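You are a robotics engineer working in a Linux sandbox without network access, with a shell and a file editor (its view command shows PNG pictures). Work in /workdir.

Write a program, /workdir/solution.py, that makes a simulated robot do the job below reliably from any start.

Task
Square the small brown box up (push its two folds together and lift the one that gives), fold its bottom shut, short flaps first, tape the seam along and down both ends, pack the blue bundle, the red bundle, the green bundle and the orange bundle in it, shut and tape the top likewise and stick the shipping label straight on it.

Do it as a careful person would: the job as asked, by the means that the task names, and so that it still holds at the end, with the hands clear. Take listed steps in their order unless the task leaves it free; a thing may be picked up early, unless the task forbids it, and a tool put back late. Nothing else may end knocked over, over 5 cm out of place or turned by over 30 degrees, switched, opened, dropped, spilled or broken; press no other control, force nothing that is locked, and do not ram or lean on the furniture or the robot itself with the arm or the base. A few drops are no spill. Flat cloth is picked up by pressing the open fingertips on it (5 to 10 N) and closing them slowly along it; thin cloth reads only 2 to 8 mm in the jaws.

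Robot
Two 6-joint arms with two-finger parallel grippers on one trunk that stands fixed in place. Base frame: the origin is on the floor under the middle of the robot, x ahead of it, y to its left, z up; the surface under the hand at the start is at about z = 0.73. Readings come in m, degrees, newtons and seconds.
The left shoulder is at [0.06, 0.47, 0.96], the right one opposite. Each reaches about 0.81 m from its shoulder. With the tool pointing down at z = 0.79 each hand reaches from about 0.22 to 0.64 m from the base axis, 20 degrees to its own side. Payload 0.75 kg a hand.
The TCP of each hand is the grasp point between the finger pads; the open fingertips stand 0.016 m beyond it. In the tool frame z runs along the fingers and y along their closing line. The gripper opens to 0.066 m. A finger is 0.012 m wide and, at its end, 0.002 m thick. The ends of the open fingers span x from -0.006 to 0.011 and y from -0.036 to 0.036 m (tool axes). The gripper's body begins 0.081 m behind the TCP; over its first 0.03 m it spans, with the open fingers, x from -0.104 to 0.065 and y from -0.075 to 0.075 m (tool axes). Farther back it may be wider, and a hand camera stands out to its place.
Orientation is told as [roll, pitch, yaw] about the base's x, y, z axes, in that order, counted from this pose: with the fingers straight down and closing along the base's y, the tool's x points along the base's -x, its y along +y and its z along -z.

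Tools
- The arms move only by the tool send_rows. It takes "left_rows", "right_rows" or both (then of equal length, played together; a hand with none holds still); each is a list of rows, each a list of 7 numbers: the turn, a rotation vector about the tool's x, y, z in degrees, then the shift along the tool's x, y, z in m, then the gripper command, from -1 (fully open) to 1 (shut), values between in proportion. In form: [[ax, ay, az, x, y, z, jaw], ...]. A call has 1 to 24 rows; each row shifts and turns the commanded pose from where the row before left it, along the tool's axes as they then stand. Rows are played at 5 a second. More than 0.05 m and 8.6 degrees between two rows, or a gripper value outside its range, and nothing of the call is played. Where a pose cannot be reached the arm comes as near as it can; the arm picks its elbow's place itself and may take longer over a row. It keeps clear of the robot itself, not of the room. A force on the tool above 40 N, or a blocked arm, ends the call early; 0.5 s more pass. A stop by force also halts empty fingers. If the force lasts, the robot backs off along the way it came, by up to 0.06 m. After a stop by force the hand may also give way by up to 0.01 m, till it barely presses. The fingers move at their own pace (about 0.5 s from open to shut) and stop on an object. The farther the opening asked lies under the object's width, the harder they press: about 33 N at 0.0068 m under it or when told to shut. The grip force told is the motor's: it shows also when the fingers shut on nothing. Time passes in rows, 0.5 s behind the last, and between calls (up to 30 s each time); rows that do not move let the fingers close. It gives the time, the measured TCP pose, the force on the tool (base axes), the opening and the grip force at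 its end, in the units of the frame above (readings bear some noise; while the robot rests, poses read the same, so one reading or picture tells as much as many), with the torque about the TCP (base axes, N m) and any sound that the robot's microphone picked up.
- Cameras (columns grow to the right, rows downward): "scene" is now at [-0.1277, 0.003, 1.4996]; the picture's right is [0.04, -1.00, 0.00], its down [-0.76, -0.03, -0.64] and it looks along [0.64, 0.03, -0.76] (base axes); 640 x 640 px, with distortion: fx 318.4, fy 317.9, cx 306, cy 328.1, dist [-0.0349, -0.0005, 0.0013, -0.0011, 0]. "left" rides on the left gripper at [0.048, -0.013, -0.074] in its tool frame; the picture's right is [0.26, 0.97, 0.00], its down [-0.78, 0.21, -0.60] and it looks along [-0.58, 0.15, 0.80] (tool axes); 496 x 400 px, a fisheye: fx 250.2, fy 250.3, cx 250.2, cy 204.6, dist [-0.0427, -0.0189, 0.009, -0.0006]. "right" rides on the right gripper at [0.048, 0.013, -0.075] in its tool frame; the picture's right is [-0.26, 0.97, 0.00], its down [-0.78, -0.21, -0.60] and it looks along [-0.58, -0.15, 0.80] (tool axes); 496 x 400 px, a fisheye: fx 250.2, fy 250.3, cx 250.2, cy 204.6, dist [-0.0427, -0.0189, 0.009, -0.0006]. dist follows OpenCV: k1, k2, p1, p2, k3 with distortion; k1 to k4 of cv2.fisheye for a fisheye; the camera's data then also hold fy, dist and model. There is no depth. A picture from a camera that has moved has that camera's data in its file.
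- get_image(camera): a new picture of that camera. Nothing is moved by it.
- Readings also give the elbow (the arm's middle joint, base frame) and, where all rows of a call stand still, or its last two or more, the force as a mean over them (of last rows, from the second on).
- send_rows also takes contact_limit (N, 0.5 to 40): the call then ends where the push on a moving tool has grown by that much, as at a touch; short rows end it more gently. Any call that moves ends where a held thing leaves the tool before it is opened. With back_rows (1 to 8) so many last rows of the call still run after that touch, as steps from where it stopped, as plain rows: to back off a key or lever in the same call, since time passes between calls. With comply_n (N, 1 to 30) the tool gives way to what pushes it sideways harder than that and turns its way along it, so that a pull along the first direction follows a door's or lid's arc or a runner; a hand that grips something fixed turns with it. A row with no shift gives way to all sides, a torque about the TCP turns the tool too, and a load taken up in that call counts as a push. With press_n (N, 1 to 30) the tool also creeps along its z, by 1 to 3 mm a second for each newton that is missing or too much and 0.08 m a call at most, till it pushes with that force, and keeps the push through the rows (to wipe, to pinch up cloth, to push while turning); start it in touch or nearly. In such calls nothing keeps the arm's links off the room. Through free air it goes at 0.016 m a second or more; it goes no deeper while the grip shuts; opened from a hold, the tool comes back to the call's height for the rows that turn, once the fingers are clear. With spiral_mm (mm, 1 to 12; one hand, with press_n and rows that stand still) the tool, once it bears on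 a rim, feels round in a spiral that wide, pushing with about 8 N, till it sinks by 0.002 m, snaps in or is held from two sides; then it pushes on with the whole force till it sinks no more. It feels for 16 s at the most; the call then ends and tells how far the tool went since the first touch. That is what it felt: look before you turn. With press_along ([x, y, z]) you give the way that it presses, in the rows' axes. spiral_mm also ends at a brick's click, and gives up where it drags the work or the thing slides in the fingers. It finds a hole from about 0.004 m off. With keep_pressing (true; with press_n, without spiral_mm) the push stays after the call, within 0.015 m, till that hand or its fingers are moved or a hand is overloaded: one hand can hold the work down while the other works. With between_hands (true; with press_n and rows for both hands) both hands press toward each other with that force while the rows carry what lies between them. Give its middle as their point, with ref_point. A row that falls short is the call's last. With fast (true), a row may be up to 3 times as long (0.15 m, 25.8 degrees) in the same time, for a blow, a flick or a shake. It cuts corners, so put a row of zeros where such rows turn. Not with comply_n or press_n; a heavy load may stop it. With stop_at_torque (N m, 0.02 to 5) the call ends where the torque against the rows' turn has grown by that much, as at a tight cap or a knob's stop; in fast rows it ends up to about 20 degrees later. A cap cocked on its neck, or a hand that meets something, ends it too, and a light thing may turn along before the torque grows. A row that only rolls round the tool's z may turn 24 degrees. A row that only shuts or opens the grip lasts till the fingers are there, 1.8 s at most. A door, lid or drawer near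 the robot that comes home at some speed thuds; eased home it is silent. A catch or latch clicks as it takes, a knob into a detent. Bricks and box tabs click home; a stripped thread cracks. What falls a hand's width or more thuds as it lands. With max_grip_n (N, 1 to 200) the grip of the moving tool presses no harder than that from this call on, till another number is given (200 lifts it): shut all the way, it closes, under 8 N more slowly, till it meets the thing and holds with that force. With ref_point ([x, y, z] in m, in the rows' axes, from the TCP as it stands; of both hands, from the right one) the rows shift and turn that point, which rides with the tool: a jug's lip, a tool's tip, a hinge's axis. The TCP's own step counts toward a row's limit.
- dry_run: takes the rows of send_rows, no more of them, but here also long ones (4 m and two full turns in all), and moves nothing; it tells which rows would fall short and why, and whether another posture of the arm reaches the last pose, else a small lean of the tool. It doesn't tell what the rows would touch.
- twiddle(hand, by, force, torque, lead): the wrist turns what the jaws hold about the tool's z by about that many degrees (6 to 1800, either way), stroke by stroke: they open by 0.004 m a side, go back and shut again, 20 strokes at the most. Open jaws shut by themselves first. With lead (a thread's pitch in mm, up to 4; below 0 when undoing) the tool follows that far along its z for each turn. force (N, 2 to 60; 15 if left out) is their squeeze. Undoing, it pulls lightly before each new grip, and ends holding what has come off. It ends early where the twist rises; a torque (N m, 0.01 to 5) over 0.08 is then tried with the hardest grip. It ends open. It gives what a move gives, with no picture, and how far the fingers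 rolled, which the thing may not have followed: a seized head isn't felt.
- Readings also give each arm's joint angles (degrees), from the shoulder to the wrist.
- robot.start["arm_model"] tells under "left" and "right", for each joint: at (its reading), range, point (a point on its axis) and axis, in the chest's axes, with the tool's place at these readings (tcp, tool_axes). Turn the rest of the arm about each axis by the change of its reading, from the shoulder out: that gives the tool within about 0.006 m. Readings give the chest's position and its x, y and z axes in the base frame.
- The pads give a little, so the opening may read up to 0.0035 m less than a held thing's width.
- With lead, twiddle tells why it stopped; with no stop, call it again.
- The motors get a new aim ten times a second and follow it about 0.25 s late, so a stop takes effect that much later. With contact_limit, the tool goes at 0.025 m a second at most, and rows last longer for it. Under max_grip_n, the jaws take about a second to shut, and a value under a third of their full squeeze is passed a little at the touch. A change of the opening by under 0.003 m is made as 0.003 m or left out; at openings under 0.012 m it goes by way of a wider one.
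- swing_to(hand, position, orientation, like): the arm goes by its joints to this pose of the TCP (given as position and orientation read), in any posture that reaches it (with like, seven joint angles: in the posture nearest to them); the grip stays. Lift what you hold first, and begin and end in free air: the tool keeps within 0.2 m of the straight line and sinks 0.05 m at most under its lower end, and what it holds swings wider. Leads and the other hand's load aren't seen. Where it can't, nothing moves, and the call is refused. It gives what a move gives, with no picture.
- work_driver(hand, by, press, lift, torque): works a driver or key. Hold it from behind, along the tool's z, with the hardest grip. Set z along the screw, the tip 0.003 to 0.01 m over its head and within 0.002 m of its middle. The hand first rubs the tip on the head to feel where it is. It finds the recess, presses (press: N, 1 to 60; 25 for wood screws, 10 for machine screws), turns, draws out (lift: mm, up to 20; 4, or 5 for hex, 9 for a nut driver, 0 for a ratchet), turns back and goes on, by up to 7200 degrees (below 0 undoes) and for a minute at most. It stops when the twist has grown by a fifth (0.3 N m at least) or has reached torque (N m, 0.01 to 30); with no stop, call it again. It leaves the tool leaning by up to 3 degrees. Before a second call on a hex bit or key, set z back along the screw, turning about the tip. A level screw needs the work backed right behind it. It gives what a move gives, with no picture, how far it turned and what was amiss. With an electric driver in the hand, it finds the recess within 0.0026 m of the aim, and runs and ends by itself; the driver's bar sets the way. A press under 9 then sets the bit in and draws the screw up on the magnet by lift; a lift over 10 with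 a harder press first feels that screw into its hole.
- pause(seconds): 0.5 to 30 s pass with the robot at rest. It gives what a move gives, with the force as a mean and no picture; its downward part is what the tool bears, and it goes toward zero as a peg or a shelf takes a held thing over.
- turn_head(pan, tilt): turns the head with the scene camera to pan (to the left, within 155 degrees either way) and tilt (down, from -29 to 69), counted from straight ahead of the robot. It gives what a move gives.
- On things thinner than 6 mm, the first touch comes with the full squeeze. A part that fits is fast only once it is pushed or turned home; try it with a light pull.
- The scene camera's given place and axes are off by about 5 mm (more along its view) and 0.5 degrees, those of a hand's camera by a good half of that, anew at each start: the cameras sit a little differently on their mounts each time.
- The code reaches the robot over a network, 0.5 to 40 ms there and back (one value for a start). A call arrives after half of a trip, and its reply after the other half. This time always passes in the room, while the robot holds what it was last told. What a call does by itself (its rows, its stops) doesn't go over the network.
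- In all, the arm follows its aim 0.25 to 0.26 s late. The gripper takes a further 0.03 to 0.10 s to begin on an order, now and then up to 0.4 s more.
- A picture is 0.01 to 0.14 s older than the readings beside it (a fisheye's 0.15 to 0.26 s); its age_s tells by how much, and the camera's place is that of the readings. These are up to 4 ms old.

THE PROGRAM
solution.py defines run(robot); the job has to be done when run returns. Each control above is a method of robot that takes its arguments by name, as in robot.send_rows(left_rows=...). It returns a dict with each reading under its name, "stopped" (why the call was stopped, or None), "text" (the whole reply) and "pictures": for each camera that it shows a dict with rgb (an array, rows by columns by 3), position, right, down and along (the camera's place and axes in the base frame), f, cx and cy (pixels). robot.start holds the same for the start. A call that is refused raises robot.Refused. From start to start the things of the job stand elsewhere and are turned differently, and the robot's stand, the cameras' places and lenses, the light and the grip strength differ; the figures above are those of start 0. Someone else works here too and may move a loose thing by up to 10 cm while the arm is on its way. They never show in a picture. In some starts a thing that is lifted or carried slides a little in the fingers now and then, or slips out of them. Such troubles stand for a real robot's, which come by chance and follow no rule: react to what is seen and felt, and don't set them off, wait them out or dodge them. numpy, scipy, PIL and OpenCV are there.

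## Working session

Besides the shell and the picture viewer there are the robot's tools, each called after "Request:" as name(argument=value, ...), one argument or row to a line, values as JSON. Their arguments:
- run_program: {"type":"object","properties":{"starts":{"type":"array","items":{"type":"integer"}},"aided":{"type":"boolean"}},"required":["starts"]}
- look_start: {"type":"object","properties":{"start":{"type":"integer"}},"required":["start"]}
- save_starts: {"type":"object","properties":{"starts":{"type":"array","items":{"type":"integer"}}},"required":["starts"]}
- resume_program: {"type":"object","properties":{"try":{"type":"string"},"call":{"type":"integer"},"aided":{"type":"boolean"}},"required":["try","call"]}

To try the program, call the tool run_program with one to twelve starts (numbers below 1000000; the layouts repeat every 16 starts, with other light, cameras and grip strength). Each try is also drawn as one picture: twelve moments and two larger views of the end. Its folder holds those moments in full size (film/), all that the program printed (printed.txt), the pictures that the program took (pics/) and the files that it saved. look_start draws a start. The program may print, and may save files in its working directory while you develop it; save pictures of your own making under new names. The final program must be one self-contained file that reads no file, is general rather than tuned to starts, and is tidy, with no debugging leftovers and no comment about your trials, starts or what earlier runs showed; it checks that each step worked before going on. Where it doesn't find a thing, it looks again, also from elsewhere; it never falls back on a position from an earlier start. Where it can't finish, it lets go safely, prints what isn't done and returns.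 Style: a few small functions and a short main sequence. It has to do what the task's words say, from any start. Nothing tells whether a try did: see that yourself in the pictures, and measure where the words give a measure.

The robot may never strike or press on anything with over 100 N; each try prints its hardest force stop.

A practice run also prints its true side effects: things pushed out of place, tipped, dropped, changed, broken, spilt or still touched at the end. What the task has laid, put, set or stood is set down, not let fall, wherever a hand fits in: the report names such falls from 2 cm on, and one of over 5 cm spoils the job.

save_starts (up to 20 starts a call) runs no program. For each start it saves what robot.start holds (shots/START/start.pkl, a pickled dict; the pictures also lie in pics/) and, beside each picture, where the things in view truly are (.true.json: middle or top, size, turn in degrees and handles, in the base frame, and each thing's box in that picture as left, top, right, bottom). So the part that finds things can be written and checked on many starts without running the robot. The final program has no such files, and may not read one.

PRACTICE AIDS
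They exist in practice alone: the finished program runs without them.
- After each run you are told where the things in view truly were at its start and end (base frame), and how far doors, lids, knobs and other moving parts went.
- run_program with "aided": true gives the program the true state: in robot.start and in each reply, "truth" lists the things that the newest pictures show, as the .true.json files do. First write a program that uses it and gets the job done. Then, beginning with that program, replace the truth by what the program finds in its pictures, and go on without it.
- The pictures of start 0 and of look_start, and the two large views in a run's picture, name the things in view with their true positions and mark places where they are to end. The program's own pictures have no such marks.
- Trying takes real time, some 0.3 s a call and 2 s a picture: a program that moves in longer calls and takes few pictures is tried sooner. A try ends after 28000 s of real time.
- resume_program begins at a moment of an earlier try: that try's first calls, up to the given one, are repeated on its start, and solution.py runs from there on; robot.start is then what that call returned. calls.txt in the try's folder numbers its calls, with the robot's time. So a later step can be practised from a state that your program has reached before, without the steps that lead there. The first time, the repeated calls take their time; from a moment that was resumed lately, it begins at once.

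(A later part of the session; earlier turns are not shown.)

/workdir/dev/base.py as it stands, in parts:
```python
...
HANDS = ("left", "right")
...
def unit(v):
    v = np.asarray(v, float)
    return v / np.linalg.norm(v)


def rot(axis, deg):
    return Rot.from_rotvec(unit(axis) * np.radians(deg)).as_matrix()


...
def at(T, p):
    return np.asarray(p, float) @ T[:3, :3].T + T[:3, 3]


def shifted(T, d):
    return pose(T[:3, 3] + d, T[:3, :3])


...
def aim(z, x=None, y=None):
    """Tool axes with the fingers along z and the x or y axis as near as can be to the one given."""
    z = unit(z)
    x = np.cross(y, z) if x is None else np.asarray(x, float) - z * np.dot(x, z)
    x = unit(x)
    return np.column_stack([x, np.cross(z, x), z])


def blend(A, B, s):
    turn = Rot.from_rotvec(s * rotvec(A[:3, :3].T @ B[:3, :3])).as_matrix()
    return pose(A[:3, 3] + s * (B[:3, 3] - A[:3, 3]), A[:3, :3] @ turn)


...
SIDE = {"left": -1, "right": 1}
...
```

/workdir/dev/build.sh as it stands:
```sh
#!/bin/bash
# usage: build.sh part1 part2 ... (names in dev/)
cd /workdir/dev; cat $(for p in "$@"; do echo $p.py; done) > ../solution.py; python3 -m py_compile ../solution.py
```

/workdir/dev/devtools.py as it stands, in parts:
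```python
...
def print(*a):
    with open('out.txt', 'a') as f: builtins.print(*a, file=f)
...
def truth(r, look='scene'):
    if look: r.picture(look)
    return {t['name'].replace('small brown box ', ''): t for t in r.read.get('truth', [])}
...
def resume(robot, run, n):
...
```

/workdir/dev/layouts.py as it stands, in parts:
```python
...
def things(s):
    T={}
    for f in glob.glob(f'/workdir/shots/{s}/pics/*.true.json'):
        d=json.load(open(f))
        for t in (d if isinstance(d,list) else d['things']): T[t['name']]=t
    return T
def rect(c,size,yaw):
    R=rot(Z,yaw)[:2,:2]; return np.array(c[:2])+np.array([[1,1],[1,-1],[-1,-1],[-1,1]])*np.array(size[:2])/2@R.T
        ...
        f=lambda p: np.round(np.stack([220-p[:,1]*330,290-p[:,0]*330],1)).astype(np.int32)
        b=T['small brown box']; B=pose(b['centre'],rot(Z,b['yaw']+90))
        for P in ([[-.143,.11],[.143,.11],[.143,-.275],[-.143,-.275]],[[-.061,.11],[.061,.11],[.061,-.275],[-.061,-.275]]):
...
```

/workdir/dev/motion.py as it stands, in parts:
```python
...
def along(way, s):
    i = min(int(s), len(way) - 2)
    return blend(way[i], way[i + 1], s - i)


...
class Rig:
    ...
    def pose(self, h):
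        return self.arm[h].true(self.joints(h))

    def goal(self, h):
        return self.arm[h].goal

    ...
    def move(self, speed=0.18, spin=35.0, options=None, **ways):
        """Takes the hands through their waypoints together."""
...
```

View /tmp/m.png

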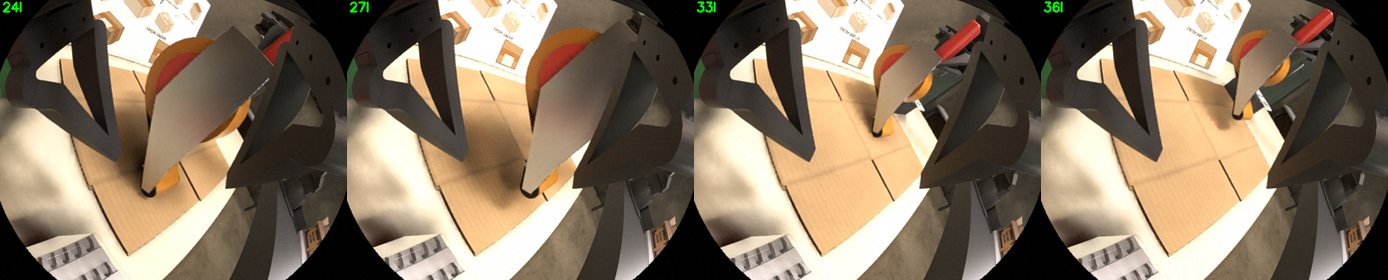

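```bash
cd /workdir && python3 - <<'EOF'
s=open('dev/layouts.py').read()
s=s.replace("    return T\n","""    if 'small brown box' not in T:
        for k,dy in (('small brown box left wall',-0.028),('small brown box back wall',0.164)):
            if k in T:
                a=-np.array(T[k]['axis']); yaw=np.degrees(np.arctan2(a[1],a[0])); T['small brown box']={'centre':list(np.round(np.array(T[k]['centre'])+rot(Z,yaw)@[0,dy,0],3)),'yaw':round(yaw-90)}
    return T
""").replace("        b=T['small brown box'];","        if 'small brown box' not in T: print(s,list(T)); continue\n        b=T['small brown box'];")
open('dev/layouts.py','w').write(s)
EOF
python3 dev/layouts.py | sed 's/np.float64//g'
```

```text
0 [0.374, -0.004] -67.0 left gap 0.043 label ([0.463, -0.37], -90.0) [-0.061 -0.372] leaf [0.71, -0.115, 0.863] -88.0 gun None None
1 [0.446, 0.023] -90.0 left gap 0.053 label ([0.521, -0.34], -90.0) [ 0.075 -0.363] leaf None None gun None None
2 [0.446, 0.022] -90.0 left gap 0.065 label ([0.521, -0.34], -90.0) [ 0.075 -0.362] leaf None None gun None None
3 [0.446, 0.072] -90.0 left gap 0.025 label ([0.391, -0.267], -105.0) [-0.055 -0.339] leaf None None gun None None
4 [0.422, 0.032] -90.0 left gap 0.022 label ([0.48, -0.323], -99.0) [ 0.058 -0.355] leaf None None gun None None
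5 [0.446, 0.072] -90.0 left gap 0.028 label ([0.49, -0.265], -93.0) [ 0.044 -0.337] leaf None None gun None None
6 [(0.446), (0.072)] -90 left gap 0.054 label ([0.521, -0.29], -90.0) [ 0.075 -0.362] leaf [0.735, -0.01, 0.863] -90.0 gun None None
7 [0.473, 0.027] -91.0 left gap 0.018 label ([0.487, -0.315], -98.0) [ 0.02  -0.342] leaf None None gun None None
8 [0.404, -0.047] -72.0 left gap 0.041 label ([0.529, -0.364], -98.0) [ 0.021 -0.34 ] leaf None None gun None None
9 [(0.446), (-0.028)] -90 left gap 0.018 label ([0.521, -0.39], -90.0) [ 0.075 -0.362] leaf [0.735, -0.11, 0.863] -90.0 gun None None
10 [(0.455), (-0.02)] -89 left gap 0.046 label ([0.546, -0.38], -83.0) [ 0.085 -0.362] leaf None None gun None None
11 [(0.45), (0.151)] -91 left gap 0.018 label ([0.534, -0.215], -87.0) [ 0.09  -0.364] leaf None None gun None None
12 [(0.443), (0.084)] -93 left gap 0.03 label ([0.529, -0.334], -71.0) [ 0.108 -0.413] leaf None None gun None None
13 [0.421, 0.039] -93.0 left gap 0.165 label ([0.49, -0.317], -101.0) [ 0.088 -0.352] leaf None None gun None None
14 [(0.431), (-0.038)] -88 left gap 0.064 label ([0.521, -0.39], -90.0) [ 0.078 -0.355] leaf [0.735, -0.11, 0.863] -90.0 gun None None
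15 [0.446, 0.022] -90.0 left gap 0.074 label ([0.521, -0.34], -90.0) [ 0.075 -0.362] leaf [0.735, -0.06, 0.863] -90.0 gun None None
```

View /tmp/m.png

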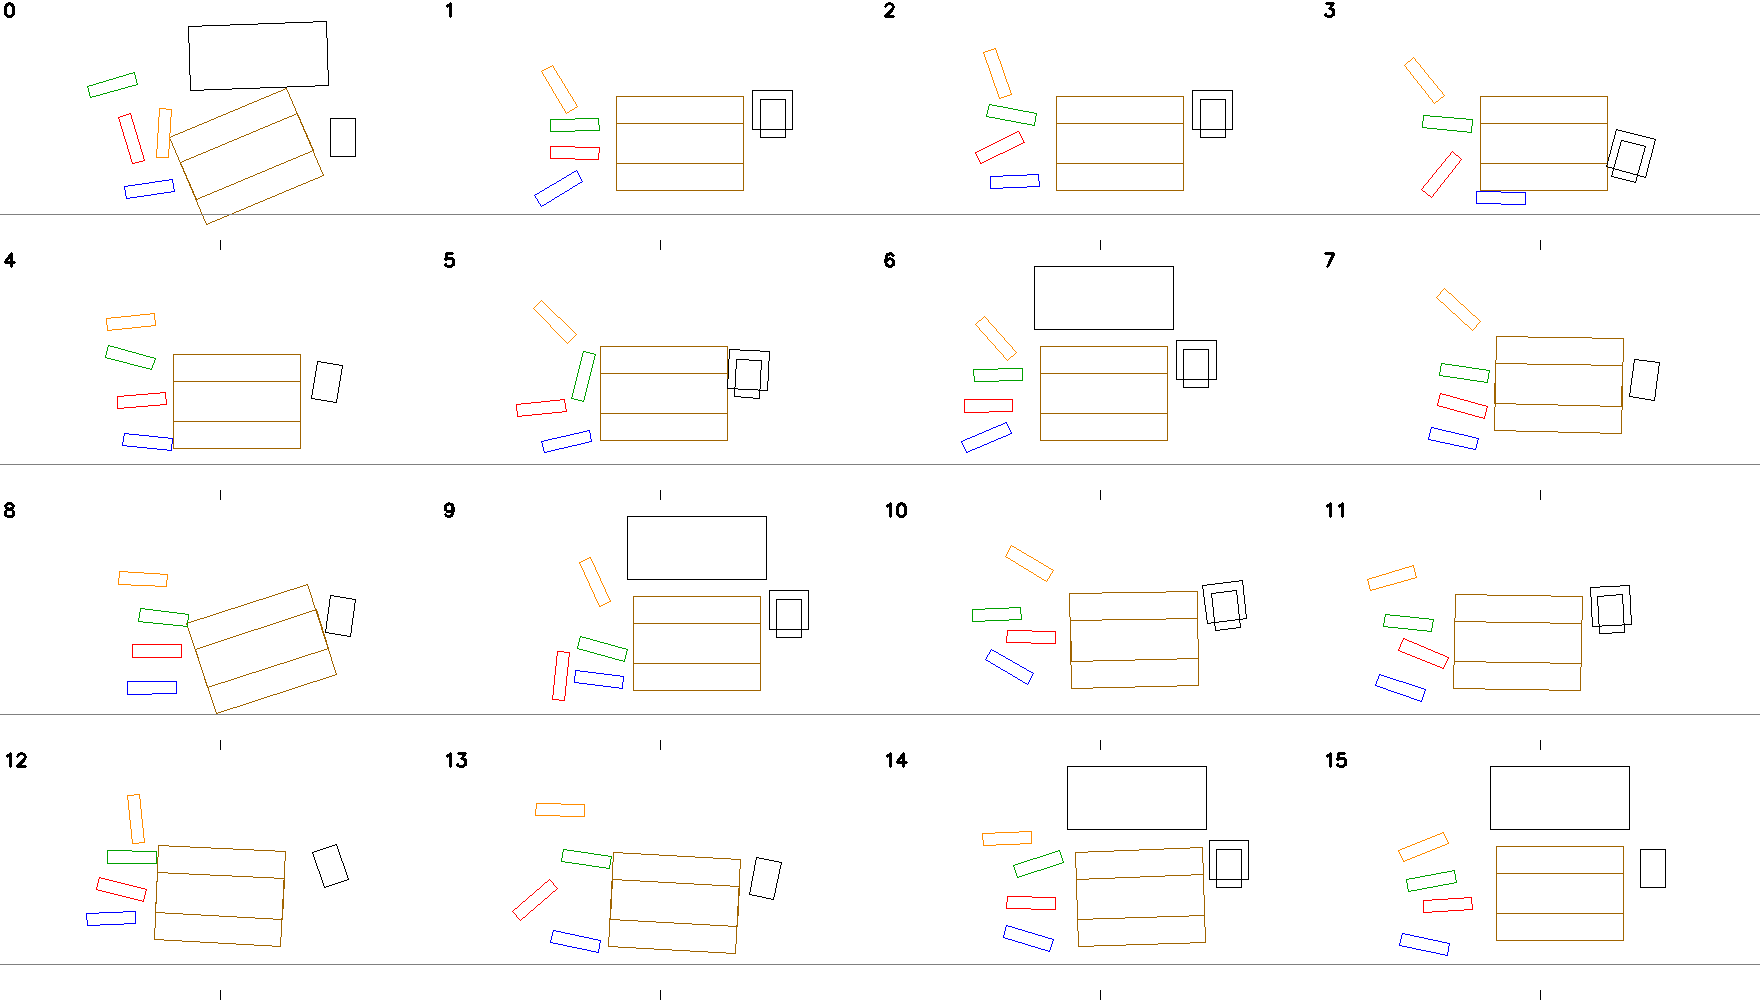

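```bash
cd /workdir
cat > dev/box.py <<'EOF'


TABLE, CARD, FLAP = 0.73, 0.0035, 0.082
HALF = np.array([0.11, 0.0825, 0.061])
SHORT, LONG = 0, 1


def flap_point(kind, side, end, angle, out, along_hinge=0.0, lift=CARD / 2):
    """A point of a flap's outer face in the box's frame, this far out from its hinge."""
    a, n = np.radians(angle), side * np.eye(3)[kind]
    hinge = n * (HALF[kind] + CARD / 2) + end * Z * (0.061 if kind == LONG else 0.057) + along_hinge * np.eye(3)[1 - kind]
    return hinge + out * (end * Z * np.cos(a) - n * np.sin(a)) + lift * (n * np.cos(a) + end * Z * np.sin(a))


def tip(p, R):
    return pose(np.asarray(p, float) - 0.016 * R[:, 2], R)
EOF
cat >> dev/devtools.py <<'EOF'
def box_truth(t):
    th=t['left wall']['now'] if 'left wall' in t else t['right wall']['now'] if 'right wall' in t else 180-t['back wall']['now']
    c,s=np.cos(np.radians(th)),np.sin(np.radians(th)); d=np.array([-c,s,0]); o=np.array([s,c,0])
    W={'front':np.array([0,-.08425,0]),'back':np.array([-.165*c,-.0825+.165*s+.00175,0]),'left':np.array([.11,-.0825,0])+.0825*d+.00175*o,'right':np.array([-.11,-.0825,0])+.0825*d-.00175*o}
    A=[];Q=[]
    for k,v in t.items():
        w=k.split()
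        if k=='small brown box': A.append(W['front']); Q.append(v['centre'])
        elif w[0] in W and w[-1]=='wall': A.append(W[w[0]]); Q.append(v['centre'])
        elif w[0] in W and w[-1]=='flap': A.append(W[w[0]]+Z*(1 if w[1]=='top' else -1)*(.061 if w[0] in ('front','back') else .057)); Q.append(v['pivot'])
    A,Q=np.array(A),np.array(Q); R=Rot.align_vectors(Q-Q.mean(0),A-A.mean(0))[0].as_matrix()
    return pose(Q.mean(0)+R@([-.0825*c,0,0]-A.mean(0)),R),th
def boxshow(r,tag='',cam='scene'):
    t=truth(r,cam); B,th=box_truth(t)
    a=sorted((''.join(w[0] for w in k.split()[:2]).replace('bb','Bb').replace('bt','Bt'), round(v['now'])) for k, v in t.items() if 'flap' in k)
    print(f"[{r.n}] {tag} box={np.round(B[:3,3],3)} az={np.degrees(np.arctan2(B[1,0],B[0,0])):.0f} Z={np.round(B[:3,2],2)} th={th}",' '.join(f'{k}{v}' for k,v in a),'|',*[f"{h[0]}{np.round((r.pose(h)[:3,3]-r.goal(h)[:3,3])*1000).astype(int)}" for h in HANDS])
    return B,th,t
EOF
cat > dev/e12.py <<'EOF'
def squeeze(B,s,depth,c,cone=40,spot=(0,0,0)):
    n=s*B[:3,0]; c=B[:3,:3]@unit(c)
    R=aim(-n*np.cos(np.radians(cone))-c*np.sin(np.radians(cone)),x=-c)
    return tip(at(B,spot)+n*(HALF[0]+CARD-depth),R)
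def run(robot):
    r = resume(robot,'015',138)
    B,th,t=boxshow(r)
    c=[0,1,-1]
    for h in HANDS: r.arm[h].jaw=-1
    both=lambda B,d,dz=0: {h:shifted(squeeze(B,-SIDE[h],d,c),[0,0,dz]) for h in HANDS}
    r.move(right=shifted(r.goal('right'),[0,-0.12,0.03]))
    r.move(**both(B,-0.04,0.12)); r.move(**both(B,-0.03)); boxshow(r,'near')
    r.move(speed=0.04,**both(B,0.014)); boxshow(r,'squeezed')
    E=pose([0.38,-0.05,0.873],rot(Z,45)@np.column_stack([Y,X,-Z]))
    M=pose([0.40,-0.02,0.92],np.column_stack([Y,X,-Z]))
    way=[shifted(B,[-0.01,0,0.03]),shifted(blend(B,M,0.5),[0,0,0.05]),M]
    def carry(way,**k):
        dense=[along([r.mem['B']]+way,s) for s in np.linspace(0,len(way),8*len(way)+1)[1:]]
        r.move(**{h:[squeeze(T,-SIDE[h],0.014,c) for T in dense] for h in HANDS},**k); r.mem['B']=way[-1]
    r.mem={'B':B}
    carry(way[:2],speed=0.1); boxshow(r,'half'); carry(way[2:],speed=0.1); boxshow(r,'up')
    c=[0,1,-1]
    E=pose([0.38,-0.03,0.873],rot(Z,25)@np.column_stack([Y,X,-Z]))
    carry([shifted(E,[0,0,0.02])],speed=0.1); carry([E],speed=0.04); boxshow(r,'down')
    r.move(speed=0.05,**both(E,-0.03)); boxshow(r,'free')
EOF
dev/build.sh base motion box devtools e12; python3 dev/fake.py 015 138 2>&1 | tail -5
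```

```text
LIMIT 9 right [  32.   19.  121.  115.   30. -177.]
LIMIT 9 right [  32.   19.  121.  114.   30. -177.]
LIMIT 9 right [  32.   18.  121.  114.   30. -176.]
LIMIT 9 right [  32.   18.  120.  113.   30. -176.]
dry ok: calls 19 time 31
```

```bash
cd /workdir; ls; ls dev; wc -l dev/*.py
```

```text
__pycache__
dev
pics
runs
shots
solution.py
start0
base.py
box.py
build.sh
cam.py
crop.py
devtools.py
e10.py
e11.py
e12.py
e2.py
e3.py
e4.py
e5.py
e6.py
e7.py
e8.py
e9.py
explore1.py
fake.py
last.sh
layouts.py
mont.py
motion.py
off.py
see.py
see.sh
t_kin.py
  110 dev/base.py
   16 dev/box.py
   39 dev/cam.py
   12 dev/crop.py
  109 dev/devtools.py
   11 dev/e10.py
   10 dev/e11.py
   25 dev/e12.py
   30 dev/e2.py
   10 dev/e3.py
   21 dev/e4.py
   15 dev/e5.py
   28 dev/e6.py
   19 dev/e7.py
   28 dev/e8.py
    8 dev/e9.py
   38 dev/explore1.py
   50 dev/fake.py
   36 dev/layouts.py
   18 dev/mont.py
  159 dev/motion.py
   32 dev/off.py
   15 dev/see.py
    8 dev/t_kin.py
  847 total
```

```bash
cd /workdir; cat dev/base.py dev/motion.py
```

```text
import numpy as np
import cv2
from scipy.spatial.transform import Rotation as Rot

HANDS = ("left", "right")
DOWN = np.diag([-1.0, 1.0, -1.0])
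X, Y, Z = np.eye(3)


def unit(v):
    v = np.asarray(v, float)
    return v / np.linalg.norm(v)


def rot(axis, deg):
    return Rot.from_rotvec(unit(axis) * np.radians(deg)).as_matrix()


def pose(p=(0, 0, 0), R=None):
    T = np.eye(4)
    T[:3, 3] = p
    if R is not None:
        T[:3, :3] = R
    return T


def inv(T):
    return pose(-T[:3, :3].T @ T[:3, 3], T[:3, :3].T)


def at(T, p):
    return np.asarray(p, float) @ T[:3, :3].T + T[:3, 3]


def shifted(T, d):
    return pose(T[:3, 3] + d, T[:3, :3])


def rpy(o):
    return Rot.from_euler("xyz", o, degrees=True).as_matrix() @ DOWN


def angles(R):
    return Rot.from_matrix(R @ DOWN).as_euler("xyz", degrees=True)


def rotvec(R):
    return Rot.from_matrix(R).as_rotvec()


def aim(z, x=None, y=None):
    """Tool axes with the fingers along z and the x or y axis as near as can be to the one given."""
    z = unit(z)
    x = np.cross(y, z) if x is None else np.asarray(x, float) - z * np.dot(x, z)
    x = unit(x)
    return np.column_stack([x, np.cross(z, x), z])


def blend(A, B, s):
    turn = Rot.from_rotvec(s * rotvec(A[:3, :3].T @ B[:3, :3])).as_matrix()
    return pose(A[:3, 3] + s * (B[:3, 3] - A[:3, 3]), A[:3, :3] @ turn)


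def gap(A, B):
    return np.linalg.norm(A[:3, 3] - B[:3, 3]), np.degrees(np.linalg.norm(rotvec(A[:3, :3].T @ B[:3, :3])))


UPPER, FORE, HAND_LENGTH, KINK = np.hypot(0.3, 0.06), 0.3, 0.2, np.degrees(np.arctan2(0.06, 0.3))
LIMITS = np.array([[-175, 175], [-104, 70], [2, 178], [-175, 175], [-105, 126], [-175, 175]], float)
SIDE = {"left": -1, "right": 1}


def shoulder(h):
    return np.array([0.06, -0.47 * SIDE[h], 0.96])


def links(h, q):
    """Points and axes of the six joints, and the tool's pose, at these joint angles."""
    s = SIDE[h]
    R1 = rot(Z, s * q[0])
    R2 = R1 @ rot(Y, q[1])
    elbow = shoulder(h) + R2 @ [0.06, 0, 0.3]
    R3 = R2 @ rot(Y, q[2])
    wrist = elbow + FORE * R3[:, 2]
    R4 = R3 @ rot(Z, s * q[3])
    R5 = R4 @ rot(Y, q[4])
    R6 = R5 @ rot(Z, s * q[5])
    points = np.array([shoulder(h), shoulder(h), elbow, wrist, wrist, wrist])
    axes = np.array([s * Z, R1[:, 1], R1[:, 1], s * R3[:, 2], R4[:, 1], s * R5[:, 2]])
    return points, axes, pose(wrist + HAND_LENGTH * R6[:, 2], R6)


def postures(h, T):
    """Joint angles with the elbow up that put the tool at T: the two ways of the wrist."""
    s = SIDE[h]
    w = T[:3, 3] - HAND_LENGTH * T[:3, 2] - shoulder(h)
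    d = np.linalg.norm(w)
    c = (d * d - UPPER ** 2 - FORE ** 2) / (2 * UPPER * FORE)
    if abs(c) >= 1:
        return []
    bend = np.arccos(c)
    lean = np.arctan2(np.hypot(w[0], w[1]), w[2]) - np.arctan2(FORE * np.sin(bend), UPPER + FORE * c)
    q1, q2, q3 = np.degrees(np.arctan2(w[1], w[0])), np.degrees(lean) - KINK, np.degrees(bend) + KINK
    M = (rot(Z, q1) @ rot(Y, q2 + q3)).T @ T[:3, :3]
    a, b, g = np.degrees([np.arctan2(M[1, 2], M[0, 2]), np.arccos(np.clip(M[2, 2], -1, 1)), np.arctan2(M[2, 1], -M[2, 0])])
    return [np.array([s * q1, q2, q3, wrap(s * (a + k)), sign * b, wrap(s * (g + k))]) for k, sign in ((0, 1), (180, -1))]


def wrap(deg, period=360.0):
    return (deg + period / 2) % period - period / 2


class Failed(Exception):
    """A step that could not be done."""


def weight(h, q):
    """The moment of the arm's own weight about each joint, in units of its own."""
    points, axes, T = links(h, q)
    masses = ((0.9, points[2], 1), (1.0, points[3], 2), (1.2, points[3] + 0.1 * T[:3, 2], 5))
    return sum(m * np.einsum("ij,ij->i", np.cross(c - points, -Z), axes) * (np.arange(6) <= last) for m, c, last in masses)


def lag(h, q, way):
    """How far each joint comes to rest behind its command, after moving this way."""
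    g = weight(h, q)
    return way * np.array([0.3, 0.08 + 0.55 * abs(g[1]), 0.46, 0.17, 0.14, 0.28]) - g * [0, 1.03, 0.85, 4.2, 3.5, 0]


def along(way, s):
    i = min(int(s), len(way) - 2)
    return blend(way[i], way[i + 1], s - i)


class Arm:
    def __init__(self, name):
        self.name = name
        self.jaw = -1.0
        self.way, self.trim, self.offset = np.zeros(6), np.zeros(6), np.zeros(6)
        self.q = self.goal = self.told = None

    def true(self, q):
        return links(self.name, q + self.offset)[2]

    def solve(self, T, near):
        found = postures(self.name, T)
        if not found:
            raise Failed(f"the {self.name} hand does not reach {np.round(T[:3, 3], 3)}")
        return min((q - self.offset for q in found), key=lambda q: np.abs(q - near).sum())

    def follow(self, path):
        qs = [self.q]
        for T in path:
            qs.append(self.solve(T, qs[-1]))
        return np.array(qs[1:])

    def row(self, T):
        """The row that takes the tool to T, with the joints' lag allowed for."""
        q = self.solve(T, self.q)
        self.way = np.clip(self.way + (q - self.q) / 0.2, -1, 1)
        told = links(self.name, q + lag(self.name, q, self.way) + self.trim)[2]
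        step = inv(self.told) @ told
        self.q, self.goal, self.told = q, T, told
        return [*map(float, np.degrees(rotvec(step[:3, :3]))), *map(float, step[:3, 3]), float(self.jaw)]


class Rig:
    """The robot with what its hands were last told."""

    def __init__(self, robot):
        self.robot = robot
        self.read = dict(robot.start)
        self.arm = {h: Arm(h) for h in HANDS}

    def call(self, name, **args):
        reply = getattr(self.robot, name)(**args)
        if name != "dry_run":
            self.read.update(reply)
        return reply

    def reading(self, h):
        return pose(self.read[h + "_position"], rpy(self.read[h + "_orientation"]))

    def joints(self, h):
        coarse = np.delete(self.read[h + "_joint angles"], 2)
        fine = [q for q in postures(h, self.reading(h)) if np.abs(q - coarse).max() < 0.5]
        return fine[0] if fine else coarse

    def pose(self, h):
        return self.arm[h].true(self.joints(h))

    def goal(self, h):
        return self.arm[h].goal

    def force(self, h):
        return np.array(self.read[h + "_contact_force"])

    def opening(self, h):
        return self.read[h + "_opening"]

    def picture(self, camera):
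        return self.call("get_image", camera=camera)["pictures"][camera]

    def swing(self, h, T, near=None):
        """Goes to T by the joints, through free air; this also makes the commanded pose known."""
        arm = self.arm[h]
        q = arm.solve(T, self.joints(h) if near is None else near)
        arm.way, arm.trim = np.clip((q - self.joints(h)) / 2, -1, 1), np.zeros(6)
        arm.q, arm.goal, arm.told = q, T, links(h, q + lag(h, q, arm.way))[2]
        return self.call("swing_to", hand=h, position=arm.told[:3, 3].tolist(), orientation=angles(arm.told[:3, :3]).tolist(),
                         like=np.insert(q, 2, 0).tolist())["stopped"]

    def play(self, paths, **options):
        """Sends one row for each pose of the paths; tells why it stopped, if it did."""
        count = max(len(p) for p in paths.values())
        for first in range(0, count, 24):
            args, line = {}, {}
            for h, path in paths.items():
                arm, args[h + "_rows"] = self.arm[h], []
                line[h] = [arm.told]
                for i in range(first, min(first + 24, count)):
                    args[h + "_rows"].append(arm.row(path[min(i, len(path) - 1)]))
                    line[h].append(arm.told)
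            stopped = self.call("send_rows", **args, **options)["stopped"]
            if stopped:
                for h in paths:
                    self.halted(h, line[h] if "row's line" in stopped else None)
                return stopped
        return None

    def halted(self, h, line):
        arm, now = self.arm[h], self.reading(h)
        if line:
            marks = [blend(A, B, s) for A, B in zip(line, line[1:]) for s in np.linspace(0, 1, 40)]
            now = min(marks, key=lambda T: np.dot(gap(T, now), [1, 0.001]))
        arm.q, arm.goal, arm.told = self.joints(h), self.pose(h), now

    def move(self, speed=0.18, spin=35.0, options=None, **ways):
        """Takes the hands through their waypoints together."""
        ways = {h: [self.goal(h)] + (list(w) if isinstance(w, list) else [w]) for h, w in ways.items()}
        legs = max(len(w) for w in ways.values()) - 1
        ways = {h: w + [w[-1]] * (legs + 1 - len(w)) for h, w in ways.items()}
        marks = np.linspace(0, legs, legs * max(1, 24 // legs) + 1)
        cost = np.full(len(marks) - 1, 1e-6)
        for h, w in ways.items():
            path = [along(w, s) for s in marks]
            turns = np.abs(np.diff(self.arm[h].follow(path), axis=0)).max(axis=1)
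            cost = np.max([cost, turns / 60, *(np.array([gap(A, B) for A, B in zip(path, path[1:])]) / [speed, spin]).T], axis=0)
        clock = np.concatenate([[0], np.cumsum(cost)])
        where = np.interp(np.linspace(0, clock[-1], int(np.ceil(clock[-1] * 5)) + 1)[1:], clock, marks)
        return self.play({h: [along(w, s) for s in where] for h, w in ways.items()}, **(options or {}))

    def settle(self, *hands, within=0.0015, tries=3):
        """Trims the joints till the hands, in free air, rest at their goals."""
        for _ in range(tries):
            off = [h for h in hands if np.dot(gap(self.pose(h), self.goal(h)), [1, 0.001]) > within]
            if not off:
                return
            for h in off:
                arm = self.arm[h]
                miss = arm.q - self.joints(h)
                arm.way = np.where(np.abs(miss) > 0.12, np.clip(arm.way + np.sign(miss), -1, 1), arm.way)
                arm.trim = np.clip(arm.trim + 0.8 * miss, -3, 3)
            self.play({h: [self.goal(h)] for h in off})

    def grip(self, h, jaw, **options):
        self.arm[h].jaw = jaw
        self.play({h: [self.goal(h)] * 2}, **options)
        return self.opening(h)
```

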